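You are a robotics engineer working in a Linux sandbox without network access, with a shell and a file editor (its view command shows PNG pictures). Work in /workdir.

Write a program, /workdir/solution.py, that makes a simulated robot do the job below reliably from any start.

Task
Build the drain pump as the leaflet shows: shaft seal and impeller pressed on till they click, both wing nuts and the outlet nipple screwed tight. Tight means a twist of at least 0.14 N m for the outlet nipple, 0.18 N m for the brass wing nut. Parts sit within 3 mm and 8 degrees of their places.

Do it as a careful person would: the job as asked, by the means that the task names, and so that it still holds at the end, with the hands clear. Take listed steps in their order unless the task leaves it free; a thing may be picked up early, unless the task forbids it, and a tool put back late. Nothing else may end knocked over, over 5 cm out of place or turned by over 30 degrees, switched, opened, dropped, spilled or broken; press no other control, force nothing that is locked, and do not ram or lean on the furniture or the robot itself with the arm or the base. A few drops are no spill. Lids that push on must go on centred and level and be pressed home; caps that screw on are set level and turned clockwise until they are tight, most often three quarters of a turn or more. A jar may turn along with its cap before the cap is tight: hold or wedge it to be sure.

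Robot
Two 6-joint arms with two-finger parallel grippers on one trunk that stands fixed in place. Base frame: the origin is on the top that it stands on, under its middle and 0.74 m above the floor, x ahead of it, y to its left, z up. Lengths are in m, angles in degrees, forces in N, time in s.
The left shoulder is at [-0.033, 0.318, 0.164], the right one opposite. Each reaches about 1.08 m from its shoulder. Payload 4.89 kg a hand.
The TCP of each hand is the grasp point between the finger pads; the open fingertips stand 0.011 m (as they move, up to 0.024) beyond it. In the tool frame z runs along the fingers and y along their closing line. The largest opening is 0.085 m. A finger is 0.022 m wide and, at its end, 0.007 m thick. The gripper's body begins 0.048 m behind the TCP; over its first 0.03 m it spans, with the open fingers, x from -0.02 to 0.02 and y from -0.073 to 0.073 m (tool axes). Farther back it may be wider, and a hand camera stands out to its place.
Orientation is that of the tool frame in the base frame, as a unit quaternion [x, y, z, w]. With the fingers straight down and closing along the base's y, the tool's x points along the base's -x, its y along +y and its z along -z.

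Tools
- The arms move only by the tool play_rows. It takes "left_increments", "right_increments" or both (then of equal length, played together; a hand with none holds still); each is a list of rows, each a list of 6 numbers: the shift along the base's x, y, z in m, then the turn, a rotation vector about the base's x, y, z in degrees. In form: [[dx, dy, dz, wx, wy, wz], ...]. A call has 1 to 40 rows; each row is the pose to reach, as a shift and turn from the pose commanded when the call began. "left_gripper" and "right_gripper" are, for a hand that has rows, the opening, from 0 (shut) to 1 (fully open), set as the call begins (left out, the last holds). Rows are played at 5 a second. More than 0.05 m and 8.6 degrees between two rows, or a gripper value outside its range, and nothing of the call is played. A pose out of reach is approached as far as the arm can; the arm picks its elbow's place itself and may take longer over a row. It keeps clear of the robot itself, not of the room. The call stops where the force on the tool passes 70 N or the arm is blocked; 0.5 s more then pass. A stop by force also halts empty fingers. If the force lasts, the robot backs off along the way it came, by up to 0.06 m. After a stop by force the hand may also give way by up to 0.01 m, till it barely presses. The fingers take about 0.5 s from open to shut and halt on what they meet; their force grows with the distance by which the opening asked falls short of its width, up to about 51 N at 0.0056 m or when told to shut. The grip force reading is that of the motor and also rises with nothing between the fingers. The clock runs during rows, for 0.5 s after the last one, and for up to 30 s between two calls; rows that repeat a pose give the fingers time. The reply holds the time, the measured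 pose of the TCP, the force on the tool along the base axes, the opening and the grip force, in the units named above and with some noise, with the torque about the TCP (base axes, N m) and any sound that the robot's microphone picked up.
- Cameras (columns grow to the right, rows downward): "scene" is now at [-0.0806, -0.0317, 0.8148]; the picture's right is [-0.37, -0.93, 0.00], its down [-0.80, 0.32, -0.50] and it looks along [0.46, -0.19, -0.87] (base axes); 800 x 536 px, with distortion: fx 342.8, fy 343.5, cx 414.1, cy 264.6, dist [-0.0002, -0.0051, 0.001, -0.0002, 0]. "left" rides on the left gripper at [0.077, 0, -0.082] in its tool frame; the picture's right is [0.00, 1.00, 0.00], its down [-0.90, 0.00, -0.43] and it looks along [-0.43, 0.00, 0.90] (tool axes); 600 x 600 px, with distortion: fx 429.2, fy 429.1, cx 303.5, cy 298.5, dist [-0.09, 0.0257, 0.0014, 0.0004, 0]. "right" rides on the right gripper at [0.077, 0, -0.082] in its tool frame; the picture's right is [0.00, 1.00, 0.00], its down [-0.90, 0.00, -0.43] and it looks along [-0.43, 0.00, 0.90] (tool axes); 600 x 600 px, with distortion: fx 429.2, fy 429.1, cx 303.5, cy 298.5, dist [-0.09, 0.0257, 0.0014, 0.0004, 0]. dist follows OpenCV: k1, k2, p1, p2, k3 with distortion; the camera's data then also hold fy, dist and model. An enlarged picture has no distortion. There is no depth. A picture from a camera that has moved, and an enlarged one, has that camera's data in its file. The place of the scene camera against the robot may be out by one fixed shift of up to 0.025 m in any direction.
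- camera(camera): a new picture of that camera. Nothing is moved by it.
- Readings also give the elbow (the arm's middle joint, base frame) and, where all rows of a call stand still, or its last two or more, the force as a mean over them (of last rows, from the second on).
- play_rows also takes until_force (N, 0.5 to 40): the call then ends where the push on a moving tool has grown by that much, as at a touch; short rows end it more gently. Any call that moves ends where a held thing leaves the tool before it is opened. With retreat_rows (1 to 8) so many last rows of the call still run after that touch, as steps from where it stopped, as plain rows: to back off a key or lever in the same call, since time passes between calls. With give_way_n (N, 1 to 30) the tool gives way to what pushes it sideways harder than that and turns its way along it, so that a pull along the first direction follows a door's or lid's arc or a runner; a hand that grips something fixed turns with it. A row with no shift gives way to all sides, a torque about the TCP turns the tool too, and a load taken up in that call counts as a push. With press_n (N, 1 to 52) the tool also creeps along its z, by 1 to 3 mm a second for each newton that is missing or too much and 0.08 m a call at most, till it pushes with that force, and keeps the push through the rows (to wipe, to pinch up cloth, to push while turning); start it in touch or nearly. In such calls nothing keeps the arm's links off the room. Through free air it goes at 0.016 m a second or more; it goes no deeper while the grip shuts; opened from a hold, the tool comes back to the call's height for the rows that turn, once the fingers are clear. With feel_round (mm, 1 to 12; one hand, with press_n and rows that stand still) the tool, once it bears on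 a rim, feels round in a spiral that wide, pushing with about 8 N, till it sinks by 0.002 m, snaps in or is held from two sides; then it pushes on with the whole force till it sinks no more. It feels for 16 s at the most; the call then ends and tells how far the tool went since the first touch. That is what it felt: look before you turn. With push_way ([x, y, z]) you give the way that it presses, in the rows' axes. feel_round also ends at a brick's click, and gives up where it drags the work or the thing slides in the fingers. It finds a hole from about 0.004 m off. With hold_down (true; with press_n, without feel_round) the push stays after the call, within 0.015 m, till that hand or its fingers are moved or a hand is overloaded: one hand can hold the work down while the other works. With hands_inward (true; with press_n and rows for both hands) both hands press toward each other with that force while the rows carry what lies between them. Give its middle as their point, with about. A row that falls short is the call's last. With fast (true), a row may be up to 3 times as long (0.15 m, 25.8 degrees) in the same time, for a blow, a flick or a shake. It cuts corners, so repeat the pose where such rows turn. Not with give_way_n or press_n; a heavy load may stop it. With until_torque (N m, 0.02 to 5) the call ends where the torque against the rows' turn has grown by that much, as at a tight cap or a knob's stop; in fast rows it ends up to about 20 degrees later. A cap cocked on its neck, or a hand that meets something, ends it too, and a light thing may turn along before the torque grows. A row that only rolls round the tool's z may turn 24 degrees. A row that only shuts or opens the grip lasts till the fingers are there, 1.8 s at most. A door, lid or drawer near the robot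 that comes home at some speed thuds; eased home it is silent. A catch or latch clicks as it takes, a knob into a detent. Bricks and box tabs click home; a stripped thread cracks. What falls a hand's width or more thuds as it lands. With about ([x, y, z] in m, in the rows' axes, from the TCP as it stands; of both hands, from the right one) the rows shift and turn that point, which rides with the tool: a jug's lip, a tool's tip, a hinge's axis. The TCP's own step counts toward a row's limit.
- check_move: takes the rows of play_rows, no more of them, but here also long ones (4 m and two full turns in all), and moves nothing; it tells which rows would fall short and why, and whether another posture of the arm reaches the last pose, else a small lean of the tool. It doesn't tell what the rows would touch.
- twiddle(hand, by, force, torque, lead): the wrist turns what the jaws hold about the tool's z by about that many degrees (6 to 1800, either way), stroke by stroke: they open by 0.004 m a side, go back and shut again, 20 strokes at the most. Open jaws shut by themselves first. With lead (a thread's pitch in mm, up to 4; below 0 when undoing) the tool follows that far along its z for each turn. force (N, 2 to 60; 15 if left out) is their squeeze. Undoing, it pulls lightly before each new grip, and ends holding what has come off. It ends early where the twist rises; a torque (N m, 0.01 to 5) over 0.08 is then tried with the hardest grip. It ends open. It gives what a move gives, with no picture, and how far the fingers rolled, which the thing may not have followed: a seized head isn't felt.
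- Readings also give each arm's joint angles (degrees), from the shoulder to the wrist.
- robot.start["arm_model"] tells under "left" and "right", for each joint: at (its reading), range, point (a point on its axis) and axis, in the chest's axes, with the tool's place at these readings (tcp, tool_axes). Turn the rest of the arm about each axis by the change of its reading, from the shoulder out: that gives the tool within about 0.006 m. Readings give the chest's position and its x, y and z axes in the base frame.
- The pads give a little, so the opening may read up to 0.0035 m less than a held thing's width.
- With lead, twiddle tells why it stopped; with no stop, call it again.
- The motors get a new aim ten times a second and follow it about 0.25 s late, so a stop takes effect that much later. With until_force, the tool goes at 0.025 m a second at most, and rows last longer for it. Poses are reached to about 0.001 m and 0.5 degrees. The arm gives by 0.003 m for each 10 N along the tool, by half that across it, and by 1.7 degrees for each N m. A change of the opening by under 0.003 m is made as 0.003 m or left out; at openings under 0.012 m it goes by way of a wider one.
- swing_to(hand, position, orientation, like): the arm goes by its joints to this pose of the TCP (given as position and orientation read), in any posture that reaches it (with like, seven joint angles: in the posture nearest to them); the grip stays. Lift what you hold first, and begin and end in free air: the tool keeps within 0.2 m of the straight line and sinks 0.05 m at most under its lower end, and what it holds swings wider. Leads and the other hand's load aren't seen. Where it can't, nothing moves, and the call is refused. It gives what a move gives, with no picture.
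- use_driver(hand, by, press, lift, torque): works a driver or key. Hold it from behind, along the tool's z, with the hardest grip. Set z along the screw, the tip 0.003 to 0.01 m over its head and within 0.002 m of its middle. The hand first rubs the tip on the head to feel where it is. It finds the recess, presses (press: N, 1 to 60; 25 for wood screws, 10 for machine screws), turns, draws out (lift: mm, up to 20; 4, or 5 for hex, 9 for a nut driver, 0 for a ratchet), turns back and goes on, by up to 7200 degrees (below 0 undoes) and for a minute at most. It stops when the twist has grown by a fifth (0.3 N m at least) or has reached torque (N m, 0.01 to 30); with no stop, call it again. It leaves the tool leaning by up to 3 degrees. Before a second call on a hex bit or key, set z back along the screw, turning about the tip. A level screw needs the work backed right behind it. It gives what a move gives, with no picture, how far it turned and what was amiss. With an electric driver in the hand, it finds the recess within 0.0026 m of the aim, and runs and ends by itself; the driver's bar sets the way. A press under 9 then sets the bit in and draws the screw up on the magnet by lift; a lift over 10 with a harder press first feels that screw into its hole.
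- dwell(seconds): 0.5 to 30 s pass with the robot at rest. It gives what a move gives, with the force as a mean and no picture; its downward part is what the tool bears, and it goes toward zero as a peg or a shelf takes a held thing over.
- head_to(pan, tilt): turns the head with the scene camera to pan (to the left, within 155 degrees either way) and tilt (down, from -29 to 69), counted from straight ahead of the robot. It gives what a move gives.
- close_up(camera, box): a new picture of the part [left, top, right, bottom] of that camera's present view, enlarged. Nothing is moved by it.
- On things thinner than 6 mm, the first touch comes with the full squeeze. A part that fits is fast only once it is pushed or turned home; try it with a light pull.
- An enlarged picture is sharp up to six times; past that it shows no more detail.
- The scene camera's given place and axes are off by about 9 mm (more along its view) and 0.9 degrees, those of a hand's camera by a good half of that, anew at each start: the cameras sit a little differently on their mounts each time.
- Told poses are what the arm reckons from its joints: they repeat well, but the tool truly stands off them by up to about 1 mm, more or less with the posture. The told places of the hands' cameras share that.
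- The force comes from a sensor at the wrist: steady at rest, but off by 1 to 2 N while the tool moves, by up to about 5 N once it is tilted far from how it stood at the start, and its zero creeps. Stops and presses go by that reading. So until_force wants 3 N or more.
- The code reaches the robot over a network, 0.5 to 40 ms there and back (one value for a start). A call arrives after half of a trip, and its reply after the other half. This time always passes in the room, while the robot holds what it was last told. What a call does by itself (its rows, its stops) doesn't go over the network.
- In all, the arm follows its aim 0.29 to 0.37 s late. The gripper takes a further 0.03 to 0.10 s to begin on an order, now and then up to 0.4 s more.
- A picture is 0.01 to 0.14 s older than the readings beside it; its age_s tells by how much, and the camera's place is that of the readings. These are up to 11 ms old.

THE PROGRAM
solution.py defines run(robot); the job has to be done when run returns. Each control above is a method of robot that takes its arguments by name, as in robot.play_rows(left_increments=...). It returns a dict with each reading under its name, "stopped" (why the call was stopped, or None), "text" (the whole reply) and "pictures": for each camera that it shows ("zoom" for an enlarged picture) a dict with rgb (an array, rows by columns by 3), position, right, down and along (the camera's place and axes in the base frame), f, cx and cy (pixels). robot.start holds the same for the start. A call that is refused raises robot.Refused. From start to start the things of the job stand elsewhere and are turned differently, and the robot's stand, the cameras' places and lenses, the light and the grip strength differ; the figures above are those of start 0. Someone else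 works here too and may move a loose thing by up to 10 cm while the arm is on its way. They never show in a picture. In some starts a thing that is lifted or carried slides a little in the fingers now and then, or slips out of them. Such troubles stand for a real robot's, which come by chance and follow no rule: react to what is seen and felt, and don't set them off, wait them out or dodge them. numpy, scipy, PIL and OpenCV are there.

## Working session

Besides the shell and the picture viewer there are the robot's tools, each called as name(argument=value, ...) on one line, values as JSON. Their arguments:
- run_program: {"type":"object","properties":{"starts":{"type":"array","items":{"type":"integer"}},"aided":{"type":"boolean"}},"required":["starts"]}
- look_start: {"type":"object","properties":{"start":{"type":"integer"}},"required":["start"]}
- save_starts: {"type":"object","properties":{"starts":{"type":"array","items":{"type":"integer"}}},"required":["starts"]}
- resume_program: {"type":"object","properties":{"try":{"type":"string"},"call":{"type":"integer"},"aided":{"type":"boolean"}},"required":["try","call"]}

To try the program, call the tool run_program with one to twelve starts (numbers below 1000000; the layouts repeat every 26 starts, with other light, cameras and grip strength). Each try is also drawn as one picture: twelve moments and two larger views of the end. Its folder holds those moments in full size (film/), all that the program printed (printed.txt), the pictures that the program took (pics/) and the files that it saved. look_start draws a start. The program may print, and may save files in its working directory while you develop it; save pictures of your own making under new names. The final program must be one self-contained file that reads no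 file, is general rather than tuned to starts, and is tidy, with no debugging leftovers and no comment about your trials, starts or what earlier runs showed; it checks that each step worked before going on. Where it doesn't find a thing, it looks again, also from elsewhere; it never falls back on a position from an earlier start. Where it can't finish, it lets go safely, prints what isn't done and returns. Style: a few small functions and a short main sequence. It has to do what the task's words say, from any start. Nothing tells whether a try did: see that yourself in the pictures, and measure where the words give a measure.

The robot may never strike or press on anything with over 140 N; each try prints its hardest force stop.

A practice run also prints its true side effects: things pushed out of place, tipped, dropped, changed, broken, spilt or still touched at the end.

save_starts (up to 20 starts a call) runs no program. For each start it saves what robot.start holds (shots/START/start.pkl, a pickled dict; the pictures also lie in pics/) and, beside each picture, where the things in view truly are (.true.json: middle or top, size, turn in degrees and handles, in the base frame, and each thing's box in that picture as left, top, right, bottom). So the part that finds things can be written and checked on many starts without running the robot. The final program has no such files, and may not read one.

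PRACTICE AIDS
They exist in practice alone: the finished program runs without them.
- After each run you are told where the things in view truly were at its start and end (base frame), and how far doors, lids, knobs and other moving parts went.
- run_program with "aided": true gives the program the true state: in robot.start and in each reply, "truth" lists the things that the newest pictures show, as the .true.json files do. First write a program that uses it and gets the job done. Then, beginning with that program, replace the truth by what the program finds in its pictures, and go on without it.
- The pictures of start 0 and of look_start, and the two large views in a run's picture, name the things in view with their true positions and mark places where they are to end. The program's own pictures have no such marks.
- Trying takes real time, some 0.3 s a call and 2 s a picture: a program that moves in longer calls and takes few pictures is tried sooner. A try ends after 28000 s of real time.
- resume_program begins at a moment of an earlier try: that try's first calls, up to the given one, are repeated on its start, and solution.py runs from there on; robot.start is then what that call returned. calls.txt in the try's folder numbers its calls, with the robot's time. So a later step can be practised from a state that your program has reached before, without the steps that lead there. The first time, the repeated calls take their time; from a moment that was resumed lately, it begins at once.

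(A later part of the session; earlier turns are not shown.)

```bash
cd /workdir && ls && wc -l src/*.py && cat src/mk.sh && cat src/a_geo.py src/b_shapes.py
```

```text
dev
fake
layouts.py
mont.py
pics
runs
shots
solution.py
src
start0
tools_show.py
v
   88 src/a_geo.py
  210 src/b_shapes.py
  221 src/c_see.py
   78 src/d_kin.py
   86 src/e_arm.py
  214 src/f_plan.py
  131 src/g_find.py
  276 src/h_hand.py
  327 src/i_build.py
   22 src/x_dbg.py
   79 src/x_exp.py
   24 src/y.py
 1756 total
cd /workdir/src; cat a_geo.py b_shapes.py c_see.py d_kin.py e_arm.py f_plan.py g_find.py h_hand.py i_build.py "$@" > ../solution.py
"""Builds the drain pump from its leaflet: seal, impeller, ring, housing, wing nuts, ball, nipple."""
import copy
import itertools
import re
from typing import NamedTuple

import cv2
import numpy as np
from scipy.linalg import block_diag
from scipy.ndimage import gaussian_filter1d
from scipy.optimize import least_squares
from scipy.sparse.csgraph import dijkstra
from scipy.spatial import ConvexHull
from scipy.spatial.distance import cdist
from scipy.spatial.transform import Rotation

MM = 0.001
UP = np.array([0.0, 0.0, 1.0])
inv = np.linalg.inv
norm = np.linalg.norm


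class Trouble(Exception):
    """A step did not go as it should."""


# ---------------------------------------------------------------- poses (4 x 4 matrices)

def frame(shift=(0, 0, 0), turn=(0, 0, 0)):
    """The pose with this shift (m) and this rotation vector (degrees)."""
    pose = np.eye(4)
    pose[:3, :3] = Rotation.from_rotvec(turn, degrees=True).as_matrix()
    pose[:3, 3] = shift
    return pose


def rise(height):
    return frame((0, 0, height))


def spin(degrees):
    return frame(turn=(0, 0, degrees))


def carry(pose, points):
    return points @ pose[:3, :3].T + pose[:3, 3]


def heading(pose):
    return np.degrees(np.arctan2(pose[1, 0], pose[0, 0]))


def lean(pose):
    return np.degrees(np.arccos(np.clip(pose[2, 2], -1, 1)))


def upright(pose):
    return frame(pose[:3, 3], (0, 0, heading(pose)))


def apart(a, b):
    """The distance between two poses, seen from above."""
    return norm(a[:2, 3] - b[:2, 3])


def difference(start, goal):
    """The row (shift and rotation vector in base axes) that leads from one pose to others."""
    turn = Rotation.from_matrix(goal[..., :3, :3] @ start[:3, :3].T).as_rotvec(degrees=True)
    return np.concatenate([goal[..., :3, 3] - start[:3, 3], turn], -1)


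def alike(pose, others, distance, degrees):
    step = difference(pose, others)
    return (norm(step[..., :3], axis=-1) < distance) & (norm(step[..., 3:], axis=-1) < degrees)


def displaced(pose, row):
    moved = frame(turn=row[3:]) @ pose
    moved[:3, 3] = pose[:3, 3] + row[:3]
    return moved


def dot(a, b):
    return (a * b).sum(-1)


DOWN = frame(turn=(180, 0, 0))

# ---------------------------------------------------------------- shapes of the things

def post(r, z0, z1, x=0, y=0):
    return x, y, 0, 0, r, z0, z1


def block(x0, x1, y0, y1, z0, z1):
    return (x0 + x1) / 2, (y0 + y1) / 2, (x1 - x0) / 2, (y1 - y0) / 2, 0, z0, z1


def rim(r, z, x=0, y=0, arc=(0, 360)):
    """Points on a level circle, each with its tangent."""
    count = int(np.clip(2 * r, 16, 48) * (arc[1] - arc[0]) / 360)
    a = np.radians(np.linspace(*arc, count, endpoint=False))
    return np.c_[x + r * np.cos(a), y + r * np.sin(a), z + 0 * a, -np.sin(a), np.cos(a), 0 * a]


def line(*corners):
    """Points on a chain of straight edges, each with its tangent."""
    parts = []
    for a, b in zip(np.array(corners[:-1], float), np.array(corners[1:], float)):
        points = np.linspace(a, b, int(np.clip(norm(b - a) / 2, 3, 14)) + 2)[1:-1]
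        parts.append(np.c_[points, 0 * points + (b - a) / norm(b - a)])
    return np.vstack(parts)


def rectangle(x0, x1, y0, y1, z):
    return line((x0, y0, z), (x1, y0, z), (x1, y1, z), (x0, y1, z), (x0, y0, z))


def on_panel(x, up):
    """A point of the leaflet's slanted sheet."""
    return x, 0.47 * up - 95, 0.89 * up


def hidden(solids, points, eye):
    """Which points have one of the upright solids between them and the eye."""
    way = (eye - points) / norm(eye - points, axis=1, keepdims=True) + 1e-9
    covered, skin = np.zeros(len(points), bool), 0.4 * MM
    for x, y, half_x, half_y, r, z0, z1 in solids:
        offset = points - (x, y, (z0 + z1) / 2)
        half = np.array([half_x + r, half_y + r, (z1 - z0) / 2]) - skin
        ends = np.stack([(-half - offset) / way, (half - offset) / way])
        near, far = np.maximum(ends.min(0).max(1), 0), ends.max(0).min(1)
        if r:
            flat = dot(way[:, :2], way[:, :2])
            middle = -dot(offset[:, :2], way[:, :2]) / flat
            chord = np.sqrt(np.maximum(middle ** 2 - (dot(offset[:, :2], offset[:, :2]) - (r - skin) ** 2) / flat, 0))
            near, far = np.maximum(near, middle - chord), np.minimum(far, middle + chord)
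        covered |= far > near
    return covered


class Shape:
    """Edges, round walls and solids of a thing, or its radius as a ball, in mm from the middle of its foot."""

    def __init__(self, edges=(), walls=(), solids=(), ball=0):
        self.ball = ball * MM
        self.edges = np.vstack([np.zeros((0, 6)), *edges]) * [MM, MM, MM, 1, 1, 1]
        self.walls = np.reshape(walls, (-1, 7)) * MM
        self.solids = np.reshape(solids, (-1, 7)) * MM

    @property
    def radius(self):
        return norm(self.edges[:, :2], axis=1).max()

    def plus(self, other, place):
        """This shape with another one that stands on it, unturned, at a place."""
        x, y, z = place
        both = Shape()
        both.edges = np.vstack([self.edges, other.edges + (x, y, z, 0, 0, 0)])
        both.walls = np.vstack([self.walls, other.walls + (x, y, 0, 0, 0, z, z)])
        both.solids = np.vstack([self.solids, other.solids + (x, y, 0, 0, 0, z, z)])
        return both

    def outline(self, eye):
        """The edge points and tangents that an eye at this place of the shape's frame sees."""
        if self.ball:
            axes = np.linalg.svd([eye - self.ball * UP])[2][[1, 2, 0]]
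            return (self.edges[:, :3] - self.ball * UP) @ axes + self.ball * UP, self.edges[:, 3:] @ axes
        edges = [self.edges]
        for x, y, _, _, r, z0, z1 in self.walls:
            bearing = np.arctan2(eye[1] - y, eye[0] - x)
            spread = np.arccos(min(r / np.hypot(eye[0] - x, eye[1] - y), 1))
            for a in (bearing - spread, bearing + spread):
                edges.append([(x + r * np.cos(a), y + r * np.sin(a), z, 0, 0, 1) for z in np.linspace(z0, z1, 10)[1:-1]])
        edges = np.vstack(edges)
        edges = edges[~hidden(self.solids, edges[:, :3], eye)]
        return edges[:, :3], edges[:, 3:]


SIDES = (-1, 1)
STUD, OUTLET = 52.4, -56.5
MOTOR = Shape(
    [rim(2.1, 93.7), rim(23.7, 74.2), rim(11.4, 74.2), rim(23.7, 65.4), rectangle(-70, 70, -55, 55, 6),
     line((32, -22, 49.4), (32, 45, 49.4), (-32, 45, 49.4), (-32, -22, 49.4))]
    + [rim(33.2, z, arc=arc) for z in (59.6, 65.4) for arc in ((20, 160), (200, 340))]
    + [rim(2, 111, s * STUD) for s in SIDES]
    + [rim(11, 65.4, s * STUD, arc=(90 - 90 * s - 90, 90 - 90 * s + 90)) for s in SIDES]
    + [line((s * 32, t * 11, 65.4), (s * STUD, t * 11, 65.4)) for s in SIDES for t in SIDES]
    + [line((s * 21.1, -24, 55.5), (s * 21.1, -52.4, 55.5), (s * 24.2, -52.4, 55.5), (s * 24.2, -24, 55.5))
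       for s in SIDES],
    [post(2.95, 75, 93), post(2.9, 66, 99, -STUD), post(2.9, 66, 99, STUD)],
    [block(-70, 70, -55, 55, 0, 6), block(-32, 32, -22, 45, 6, 49.4), block(-24.2, 24.2, -52.4, -22, 6, 55.5),
     post(25, 49, 60), post(33.2, 59.6, 65.4), block(-62, 62, -11, 11, 59.6, 65.4), post(23.7, 65.4, 74.2),
     post(2.9, 74, 93.7), post(2.9, 65, 111, -STUD), post(2.9, 65, 111, STUD)])
SEAL = Shape([rim(10, 0)] + [rim(r, 12) for r in (10, 7.58, 4.97, 3.46)], [post(10, 0, 12)], [post(10, 0, 12)])
IMPELLER = Shape(
    [rim(21.2, 0), rim(21.2, 2.7), rim(6.55, 13.15)]
    + [line(*carry(spin(a), np.array([(7, s * 1.2, 12.9), (20.9, s * 1.2, 12.9)])))
       for a in range(0, 360, 60) for s in SIDES],
    [], [post(21.2, 0, 2.7), post(6.55, 0, 13.15)])
RING = Shape([rim(29.3, 2.5), rim(24.3, 2.5)], [],
             [post(2.5, 0, 2, *carry(spin(a), np.array([26.8, 0, 0]))[:2]) for a in range(0, 360, 30)])
HOUSING = Shape(
    [rim(29.4, 0), rim(29.4, 31.2), rim(15.1, 57.5), rim(10.85, 57.5),
     rim(12.5, 42, y=OUTLET), rim(9.05, 42, y=OUTLET), rim(16.2, 31.2, y=OUTLET)]
    + [rim(r, z, s * STUD) for r, z in ((8.15, 0), (8.15, 31.2), (3.3, 31.2)) for s in SIDES],
    [post(29.4, 2, 31), post(14.5, 32, 50), post(12.5, 4, 28, y=OUTLET)] + [post(8.15, 2, 31, s * STUD) for s in SIDES],
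    [post(29.4, 0, 31.2), post(14.5, 31, 57.5), post(12.5, 0, 42, y=OUTLET), post(16.2, 29, 31.2, y=OUTLET),
     block(-46, 46, -1, 1, 0, 27.6), block(-10, 10, -47, -23, 2, 22)] + [post(8.15, 0, 31.2, s * STUD) for s in SIDES])
NUT = Shape(
    [rim(7.35, 0), rim(3.47, 10), rim(7.35, 10, arc=(20, 160)), rim(7.35, 10, arc=(200, 340))]
    + [line((s * 6, t * 1.4, 10), (s * 10.2, t * 1.4, 18.1), (s * 14.2, t * 1.4, 18.1)) for s in SIDES for t in SIDES],
    [post(7.35, 0, 10)], [post(7.35, 0, 10), block(-15.5, -8.5, -1.4, 1.4, 6, 17), block(8.5, 15.5, -1.4, 1.4, 6, 17)])
BALL = Shape([rim(8, 8)], [], [post(8, 0, 16)], ball=8)
NIPPLE = Shape([rim(16.9, 0), rim(16.8, 13.8), rim(8.19, 39.9), rim(5.94, 39.9)],
               [post(17, 0, 13.8), post(9.3, 17, 35)], [post(16.8, 0, 13.8), post(8.5, 13, 39.5)])
FINISHED = Shape(solids=[post(15.1, 0, 129), post(9.3, 0, 143, y=OUTLET)]
                 + [post(15.5, 0, 121, s * STUD) for s in SIDES]).plus(MOTOR, (0, 0, 0))
BOARD = Shape([rectangle(-110, 30, -40, 40, 9), rim(7.5, 17), rim(4, 17)], [],
              [block(-110, 30, -40, 40, 0, 9), block(-86, -54, -34, 34, 9, 19), post(7.5, 9, 17)])
LEAFLET = Shape(
    [line(on_panel(-x, b), on_panel(x, b)) for x, b in ((210, 0), (203, 94), (203, 182), (203, 268), (210, 297))]
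    + [line(on_panel(x, a), on_panel(x, b))
       for x, a, b in ((-210, 0, 297), (-101, 94, 268), (0, 7, 268), (101, 94, 268), (210, 0, 297))],
    [], [block(-210, 210, on_panel(0, b + 33)[1] - 1, 47 if b else 97, 0.89 * b, 0.89 * (b + 33)) for b in range(0, 297, 33)])
PRINT = np.array([[mark == '.' for mark in row] for row in reversed("""
............................
###########.................
............#......#........
......#.....##.....#........
.......................#....
..###....##.....##.....##...
.####..####...........###...
..###...#####.####..........
........#####...#..#........
.....##............##.....#.
..##............#......#....
..##.....##.....##.....##...
..###....##.....##.....##...
..###....##......###...##...
.................###........
.....##...........#####.....
.....####.........#####.....
.....####.........#####.....
....#####.........#####.....
....######........#####.....""".split())], np.float32)


class Kind(NamedTuple):
    """period: the turn that leaves it as it was (0: round). circles: radius and height (mm) of edges round its axis.
    skin: such a circle on it, where the logarithms of red over green and green over blue lie within tint.
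    grain: the pixel (mm) of the search for it. needs: the least score of a match. floor: its usual height."""
    name: str
    shape: Shape
    period: int
    circles: tuple
    skin: tuple
    tint: tuple
    grain: float
    needs: float
    floor: float = 0.0
    count: int = 1


GREY = (-0.25, 0.25, -0.25, 0.25)
KINDS = {kind.name: kind for kind in (
    Kind('leaflet', LEAFLET, 360, (), (), GREY, 6, 0),
    Kind('board', BOARD, 360, ((7.5, 17), (4, 17)), (20, 9), (0.05, 0.5, 0.1, 0.8), 1.5, 0.52),
    Kind('motor', MOTOR, 360, ((11.4, 74), (23.7, 74), (33.2, 63)), (18, 74), GREY, 2, 0.44),
    Kind('housing', HOUSING, 360, ((10.9, 57), (15.1, 57), (29.4, 31)), (24, 31), GREY, 2, 0.5),
    Kind('impeller', IMPELLER, 60, ((21.2, 2),), (14, 5), (-1.5, -0.15, -1.5, -0.15), 2, 0.45),
    Kind('ring', RING, 0, ((24.3, 2.5), (29.3, 2.5)), (26.8, 4), (0.4, 2, -0.3, 0.5), 2, 0.45, floor=0.019),
    Kind('nipple', NIPPLE, 0, ((5.9, 40), (16.8, 10)), (13, 14), GREY, 1.5, 0.5),
    Kind('ball', BALL, 0, ((8, 8),), (3, 8), (0.3, 1.5, 0.4, 2.5), 2, 0.62),
    Kind('nut', NUT, 180, ((3.5, 10), (7.5, 8)), (7, 8), (-0.05, 0.45, 0.2, 1.8), 1.5, 0.45, count=2),
    Kind('seal', SEAL, 0, ((4.5, 12), (7.6, 12), (10.3, 9)), (7, 12), GREY, 1.2, 0.52))}


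class Thing:
    """A thing at a pose that may be off by doubt (m); score tells how well it matched a picture."""

    def __init__(self, kind, pose, doubt=0.0, score=0.0):
        self.kind, self.name, self.shape = kind, kind.name, kind.shape
        self.pose, self.doubt, self.score = pose, doubt, score

    @property
    def middle(self):
        return carry(self.pose, UP * self.shape.edges[:, 2].mean())

    @property
    def balls(self):
        """Points on its edges, as balls without size."""
        return np.pad(carry(self.pose, self.shape.edges[::4, :3]), ((0, 0), (0, 1)))

    def at(self, pose):
        twin = copy.copy(self)
        twin.pose = pose
        return twin
```

```bash
cd /workdir && cat src/c_see.py src/d_kin.py
```

```text
# ---------------------------------------------------------------- measuring in pictures

def fingertips(width):
    """How far the fingertips stand beyond the TCP at this opening."""
    return min(np.sqrt(0.0571 ** 2 - (width / 2 - 0.005) ** 2) - 0.032, 0.024)


def shaded(balls, points, eye):
    """Which points have one of the balls between them and the eye."""
    rays, centres = points - eye, balls[:, :3] - eye
    lengths, onto = dot(rays, rays)[:, None], rays @ centres.T
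    part = np.clip(onto / lengths, 0.1, 1)
    return (dot(centres, centres) - 2 * part * onto + part ** 2 * lengths < balls[:, 3] ** 2).any(1)


class View:
    """An undistorted picture; mount is the small error of its camera's told place (a row)."""

    def __init__(self, picture, mount, balls=np.zeros((0, 4)), tool=None, width=0.0):
        self.rgb, self.f = picture['rgb'], picture['f']
        self.centre = np.array([picture['cx'], picture['cy']])
        axes = np.transpose([picture['right'], picture['down'], picture['along']])
        self.told = frame(picture['position'], Rotation.from_matrix(axes).as_rotvec(degrees=True))
        self.mount, self.balls, self.tool, self.width, self.screens = mount, balls, tool, width, []
        self.fields = {}
        self.tones = np.sqrt(cv2.GaussianBlur(self.rgb.astype(np.float32), (0, 0), 1.0) + 4)

    @property
    def camera(self):
        return self.told @ frame(self.mount[:3], self.mount[3:])

    def project(self, points):
        local = carry(inv(self.camera), points)
        return self.f * local[..., :2] / np.maximum(local[..., 2:], MM) + self.centre

    def shows(self, points):
        """Which points lie in the picture and not behind the robot or one of the screening things."""
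        pixels, eye = self.project(points), self.camera[:3, 3]
        inside = ((pixels > 4) & (pixels < np.array(self.rgb.shape[1::-1]) - 5)).all(1)
        inside &= ~shaded(self.balls, points, eye)
        for thing in self.screens:
            inside &= ~hidden(thing.shape.solids, carry(inv(thing.pose), points), carry(inv(thing.pose), eye))
        if self.tool is None:
            return inside
        gap, tip = self.width / 2 / MM - 1, fingertips(self.width) / MM + 2
        fingers = [block(-x, x, *sorted((s * gap, s * (gap + thick))), -80, tip - back)
                   for x, thick, back in ((13, 11, 0), (15, 22, 22), (21, 45, 40)) for s in SIDES]
        to_tool = inv(self.tool)
        return inside & ~hidden(np.array(fingers) * MM, carry(to_tool, points), (to_tool @ self.camera)[:3, 3])

    def colours(self, points):
        return cv2.remap(self.tones, self.project(points).astype(np.float32), None, cv2.INTER_LINEAR,
                         borderMode=cv2.BORDER_REPLICATE)

    def directions(self, blur):
        if blur not in self.fields:
            self.fields[blur] = directions(self.tones, blur)
        return self.fields[blur]

    def outline(self, thing):
        """A thing's visible edge points: in its own frame, as pixels, and their normals in the picture."""
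        points, tangents = thing.shape.outline((inv(thing.pose) @ self.camera)[:3, 3])
        shown = self.shows(carry(thing.pose, points))
        points, tangents = points[shown], tangents[shown]
        pixels = self.project(carry(thing.pose, points))
        along = self.project(carry(thing.pose, points + 0.1 * MM * tangents)) - pixels
        return points, pixels, along[:, ::-1] * (1, -1) / (norm(along, axis=1, keepdims=True) + 1e-9)

    def edges_near(self, pixels, normals, reach):
        """For each pixel, how far along its normal the likeliest edge lies, and how strong that is."""
        steps = np.linspace(-reach, reach, 41)
        step, profile = steps[1] - steps[0], 0
        for aside in (-2, 0, 2):
            at = (pixels + aside * normals[:, ::-1] * (1, -1))[:, None] + steps[:, None] * normals[:, None]
            profile += cv2.remap(self.tones, at.astype(np.float32), None, cv2.INTER_CUBIC,
                                 borderMode=cv2.BORDER_REPLICATE) / 3
        slope = norm(gaussian_filter1d(profile, max(0.7, 0.7 / step), axis=1, order=1, mode='nearest'), axis=2) / step
        peaks = (slope[:, 1:-1] >= slope[:, :-2]) & (slope[:, 1:-1] > slope[:, 2:])
        best = (peaks * np.sqrt(slope[:, 1:-1]) * np.exp(-(steps[1:-1] / reach) ** 2)).argmax(1)
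        rows = np.arange(len(best))
        a, b, c = (slope[rows, best + k] for k in range(3))
        between = np.clip(0.5 * (a - c) / np.minimum(a - 2 * b + c, -1e-9), -1, 1)
        return steps[best + 1] + step * between, b * peaks[rows, best]


def edge_equations(view, thing, reach):
    """How far (m) the picture's edges lie from the model's, and how that changes with its pose and the mount."""
    points, pixels, normals = view.outline(thing)
    if len(points) < 8:
        return np.zeros(0), np.zeros((0, 12)), np.zeros(0), 1.0
    camera, world = view.camera, carry(thing.pose, points)
    local = carry(inv(camera), world)
    pixel = local[:, 2].mean() / view.f
    offsets, strength = view.edges_near(pixels, normals, max(reach / pixel, 2.5))
    across = np.c_[normals, -dot(normals, local[:, :2]) / local[:, 2]] * (local[:, 2].mean() / local[:, 2:])
    in_base = across @ camera[:3, :3].T
    slopes = np.c_[in_base, np.radians(np.cross(world - thing.pose[:3, 3], in_base)),
                   -across, -np.radians(np.cross(local, across))]
    return offsets * pixel, slopes, np.clip(strength / 0.4, 0, 1) * (strength > 0.08), pixel


STANDING = (0.02, 0.02, 0, 0, 0, 20)
FIXED = (0,) * 6


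def fit(views, thing, reaches, freedom=STANDING, mount_freedom=FIXED, axes=np.eye(3)):
    """Moves a thing (and the views' mount) till its edges match the pictures; gives the share that do.

    freedom is how far it is likely to be off, in shifts and turns along the axes."""
    spread = block_diag(axes * freedom[:3], axes * freedom[3:], np.diag(mount_freedom))
    moved, share = np.zeros(12), 0.0
    for reach in np.array(reaches) * MM:
        equations = [edge_equations(view, thing, reach) for view in views]
        gaps, slopes, weights = (np.concatenate(part) for part in list(zip(*equations))[:3])
        if len(gaps) == 0:
            return 0.0
        scale = max(reach / 3, 0.8 * max(e[3] for e in equations))
        slopes, step = slopes @ spread, np.zeros(12)
        for _ in range(10):
            trust = (weights / (1 + ((gaps - slopes @ step) / scale) ** 2)) ** 2 / (3 * scale) ** 2
            step = np.linalg.solve(slopes.T * trust @ slopes + np.eye(12), slopes.T * trust @ gaps - moved)
        moved += step
        thing.pose = displaced(thing.pose, (spread @ step)[:6])
        views[0].mount += (spread @ step)[6:]
        share = np.mean(weights * (abs(gaps - slopes @ step) < 1.5 * scale))
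    return share


def directions(tones, blur):
    """The edge direction at each pixel as a doubled angle, of length up to 1."""
    tones = cv2.GaussianBlur(tones, (0, 0), blur)
    slope = cv2.Sobel(tones, cv2.CV_32F, 1, 0) + 1j * cv2.Sobel(tones, cv2.CV_32F, 0, 1)
    return (slope ** 2).sum(2) / ((abs(slope) ** 2).sum(2) + 4 / blur ** 2)


def slide(view, thing, reach, turns=(0,), blur=2.0):
    """Shifts a thing over the table, by up to reach, and turns it to where its outline fits the picture best."""
    field, start, best = view.directions(blur), thing.pose, 0.0
    step = 1.25 * blur * norm(thing.middle - view.camera[:3, 3]) / view.f
    grid = np.arange(-int(reach / step), int(reach / step) + 1) * step
    shifts = np.array(list(itertools.product(grid, grid, [0])))
    moves = view.project(thing.middle + shifts) - view.project(thing.middle)
    for turn in turns:
        trial = thing.at(start @ spin(turn))
        _, pixels, normals = view.outline(trial)
        if len(pixels) < 12:
            continue
        at = np.clip(pixels[::2] + moves[:, None] + 0.5, 0, np.array(field.shape[::-1]) - 1).astype(int)
        scores = (field[at[..., 1], at[..., 0]] @ (normals[::2] @ (1, -1j)) ** 2).real / at.shape[1]
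        if scores.max() > best:
            best, thing.pose = scores.max(), frame(shifts[scores.argmax()]) @ trial.pose
    return best


def circle_map(view, kind, ground):
    """How well the circles round a kind's axis match the picture, for each place on a grid of the table."""
    score = 0
    for radius, height in kind.circles:
        field = directions(view.colours(ground + UP * (height * MM + kind.floor)), 0.9)
        span = np.arange(-int(radius / kind.grain) - 1, int(radius / kind.grain) + 2)
        offset = span + 1j * span[:, None]
        weight = np.maximum(1 - abs(abs(offset) - radius / kind.grain), 0)
        kernel = weight / weight.sum() * np.exp(2j * np.angle(offset))
        score += cv2.filter2D(field.real, -1, kernel.real) + cv2.filter2D(field.imag, -1, kernel.imag)
    return score / len(kind.circles)


def print_map(view, light, pose, ground):
    """How well the leaflet's print matches the picture, for each place on a grid in the axes of a pose."""
    match = power = 0
    for row, pattern in enumerate(PRINT - PRINT.mean()):
        pixels = view.project(carry(pose, ground + np.array(on_panel(7, 15 * row + 7)) * MM))
        seen = cv2.remap(light, pixels.astype(np.float32), None, cv2.INTER_LINEAR)
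        match += cv2.filter2D(seen, -1, pattern[None])
        power += cv2.filter2D(seen ** 2, -1, 1 + 0 * pattern[None])
    return match / np.sqrt(PRINT.size * PRINT.var() * (power + 0.3 * PRINT.size))


def leaflet_in(view, guess=None):
    """The leaflet where its print matches a picture best, anywhere or near a guess; None if it doesn't."""
    start, reach, turns = (guess.pose, 6, range(-8, 9, 2)) if guess else (frame(), 45, range(0, 360, 5))
    grain = 0.015 * view.f / norm(start[:3, 3] + 0.13 * UP - view.camera[:3, 3])
    light = view.tones.min(2)
    light = np.clip(cv2.GaussianBlur(light, (0, 0), 0.3 * grain) - cv2.GaussianBlur(light, (0, 0), 2 * grain), -2, 2)
    ground = np.dstack(np.meshgrid(np.arange(-reach - 14, reach + 15), np.arange(-reach, reach + 1), [0])) * 0.015
    scores = np.array([print_map(view, light, start @ spin(turn), ground)[:, 14:-14] for turn in turns])
    turn, *place = np.unravel_index(scores.argmax(), scores.shape)
    leaflet = Thing(KINDS['leaflet'], start @ spin(turns[turn]) @ frame(ground[:, 14:][tuple(place)]), score=scores.max())
    return leaflet if leaflet.score > 0.22 and fit([view], leaflet, (10, 8, 6, 4, 4), (0.02, 0.02, 0, 0, 0, 5)) > 0.3 else None


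def tinted(view, thing):
    """Whether the picture has the thing's colour at its place."""
    radius, height = thing.kind.skin
    spots = np.array([rim(8, 0)[:, :3] * part * radius / 8 + height * UP for part in (0.8, 1, 1.2)]) * MM
    tints = -2 * np.diff(np.log(view.colours(carry(thing.pose, spots))))
    low, high = np.reshape(thing.kind.tint, (2, 2)).T
    return ((low < tints) & (tints < high)).all(2).mean() > (0.7 if thing.kind.tint is GREY else 0.25)


def matches(view, thing, reach, turns=None):
    """Fits a thing that lies within reach, at any turn if none are given; tells whether it is there."""
    kind, pixel = thing.kind, norm(thing.middle - view.camera[:3, 3]) / view.f
    if turns is None:
        turns = np.arange(0, kind.period or 1, min(np.degrees(4 * kind.grain * MM / thing.shape.radius), 10))
    slide(view, thing, reach, turns, blur=max(round(kind.grain * MM / pixel), 1.5))
    share = fit([view], thing, np.array([2, 1.4, 1, 1]) * kind.grain)
    shown = view.shows(carry(thing.pose, thing.shape.edges[:, :3])).mean()
    thing.score = np.sqrt(share * slide(view, thing, 0, blur=1.5) * min(shown / 0.8, 1))
    return thing.score > kind.needs and tinted(view, thing)


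def sightings(view, kind, area):
    """The things of a kind that a picture shows within an area of the table (two corners)."""
    ground = np.dstack(np.meshgrid(*(np.arange(low, high, kind.grain * MM) for low, high in np.transpose(area)), [0]))
    scores = circle_map(view, kind, ground)
    peaks = (scores == cv2.dilate(scores, np.ones((9, 9)))) & (scores > 0.3)
    things = [Thing(kind, frame(place + UP * kind.floor)) for place in ground[peaks][np.argsort(-scores[peaks])[:150]]]
    things = itertools.compress(things, view.shows(np.reshape([thing.middle for thing in things], (-1, 3))))
    things = itertools.islice((thing for thing in things if tinted(view, thing)), 2 + 2 * kind.count)
    return sorted((thing for thing in things if matches(view, thing, 2 * kind.grain * MM)), key=lambda thing: -thing.score)
# ---------------------------------------------------------------- the arms' geometry

UPPER, FORE, OFFSET, WRIST, FLANGE = 0.425, 0.392, 0.134, 0.1, 0.242
LIMITS = np.array([[-168, 168], [-92, 109], [12, 162], [-63, 270], [-167, 167], [-173, 173]])
HANDED = {'left': -1.0, 'right': 1.0}
SHOULDER = {'left': np.array([0.06, 0.42, 0.164]), 'right': np.array([0.06, -0.42, 0.164])}
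FEET = np.array([(0, 0), SHOULDER['left'][:2], SHOULDER['right'][:2]])
CAMERA = np.array([0.077, 0, -0.082])
SIGHT = np.array([-0.43, 0, 0.903])
OPEN = 0.085
NOTHING = np.zeros((0, 4))
MAST = np.vstack([np.linspace((0, 0, 0.1, 0.02), (-0.17, 0, 0.78, 0.02), 30),
                  np.linspace((-0.095, 0, 0.11, 0.022), (0.045, 0, 0.11, 0.022), 8),
                  np.linspace((0, 0, 0, 0.052), (0, 0, 0.08, 0.04), 4)])
FIRST_SHOULDER, FIRST_UPPER, FIRST_ELBOW, FIRST_WRIST, FIRST_PAD = 6, 10, 22, 38, 58


def links(hand, joints):
    """For rows of joint angles: the directions and joints of the arm, and the tool's pose."""
    q, s = np.radians(np.atleast_2d(joints)).T[:, :, None], HANDED[hand]
    out = np.c_[np.cos(q[0]), s * np.sin(q[0]), 0 * q[0]]
    side, pitch = s * np.cross(UP, out), q[1] + q[2] - q[3]
    upper, fore, link, ahead = (np.sin(a) * out + np.cos(a) * UP
                                for a in (q[1], q[1] + q[2], pitch + np.pi / 2, pitch + np.pi))
    z = np.cos(q[4]) * side + np.sin(q[4]) * ahead
    x = np.cos(q[5]) * link + s * np.sin(q[5]) * np.cross(z, link)
    elbow = SHOULDER[hand] + UPPER * upper
    wrist = elbow + FORE * fore
    tool = np.tile(np.eye(4), (len(z), 1, 1))
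    tool[:, :3] = np.stack([-x, -np.cross(z, x), z, wrist + OFFSET * side + WRIST * link + FLANGE * z], 2)
    return side, upper, link, elbow, wrist, tool


def joints_for(hand, tools):
    """The joint angles, elbow up and ahead, for tool poses; NaN where there are none."""
    tools, s = np.reshape(tools, (-1, 4, 4)), HANDED[hand]
    x, z = tools[:, :3, 0], tools[:, :3, 2]
    centre = tools[:, :3, 3] - FLANGE * z - SHOULDER[hand]
    with np.errstate(invalid='ignore'):
        turn = np.arctan2(centre[:, 1], centre[:, 0]) - s * np.arcsin(OFFSET / norm(centre[:, :2], axis=1))
        out = np.c_[np.cos(turn), np.sin(turn), 0 * turn]
        bend = np.arccos(dot(z, s * np.cross(UP, out)))
        pitch = np.arctan2(-dot(z, out), -z[:, 2])
        link = np.cos(pitch)[:, None] * out - np.sin(pitch)[:, None] * UP
        ahead, above = dot(centre - WRIST * link, out), (centre - WRIST * link)[:, 2]
        elbow = np.arccos((ahead ** 2 + above ** 2 - UPPER ** 2 - FORE ** 2) / (2 * UPPER * FORE))
    shoulder = np.arctan2(ahead, above) - np.arctan2(FORE * np.sin(elbow), UPPER + FORE * np.cos(elbow))
    roll = np.arctan2(-s * dot(x, np.cross(z, link)), -dot(x, link))
    joints = np.degrees(np.c_[s * turn, shoulder, elbow, shoulder + elbow - pitch, bend, roll])
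    joints[:, 0] = (joints[:, 0] + 180) % 360 - 180
    joints[~((joints > LIMITS[:, 0]) & (joints < LIMITS[:, 1])).all(1) | (dot(centre, out) < 0.12)] = np.nan
    return joints


def posture(turn, roll, radius, height):
    """Joint angles that hold the fingers straight down at this distance from the arm's foot."""
    joints = joints_for('right', frame((SHOULDER['right'][0] + radius, SHOULDER['right'][1], height)) @ DOWN)[0]
    return np.r_[turn, joints[1:5], roll]


def body(hand, joints, width=OPEN, load=NOTHING):
    """The arm as a chain of balls (x, y, z, radius) for rows of joint angles, and its load (balls in tool axes)."""
    side, _, link, elbow, wrist, tool = links(hand, joints)
    base, flange = SHOULDER[hand] + 0 * side, wrist + OFFSET * side + WRIST * link
    limbs = ((base - 0.155 * UP, base - 0.155 * UP, 0.064, 1), (base - 0.1 * UP, base + 0.02 * UP, 0.06, 5),
             (base + 0.068 * side, base + 0.158 * side, 0.06, 4), (base + 0.138 * side, elbow + 0.138 * side, 0.05, 12),
             (elbow + 0.03 * side, elbow + 0.15 * side, 0.06, 4), (elbow, wrist, 0.04, 12),
             (wrist - 0.013 * side, wrist + 0.127 * side, 0.056, 4), (flange - 0.14 * link, flange, 0.04, 5),
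             (flange, flange + 0.14 * tool[:, :3, 2], 0.044, 5))
    half, tip = width / 2, fingertips(width)
    finger = ((0, 0.044 + 0.22 * width, -0.058, 0.018), (0, half + 0.014, -0.035, 0.018), (0, half + 0.004, tip - 0.024, 0.013),
              (-0.006, half + 0.003, tip - 0.006, 0.006), (0.006, half + 0.003, tip - 0.006, 0.006))
    gripper = np.vstack([(0.055, 0, -0.11, 0.022), (0.082, 0, -0.097, 0.02),
                         *((x, s * y, z, r) for x, y, z, r in finger for s in SIDES), load])
    centres = [np.linspace(a, b, count, axis=1) for a, b, _, count in limbs]
    centres = np.hstack(centres + [gripper[:, :3] @ tool[:, :3, :3].transpose(0, 2, 1) + tool[:, None, :3, 3]])
    radii = np.concatenate([[r] * count for _, _, r, count in limbs] + [gripper[:, 3]])
    return np.dstack([centres, radii + 0 * centres[..., 0]])
```

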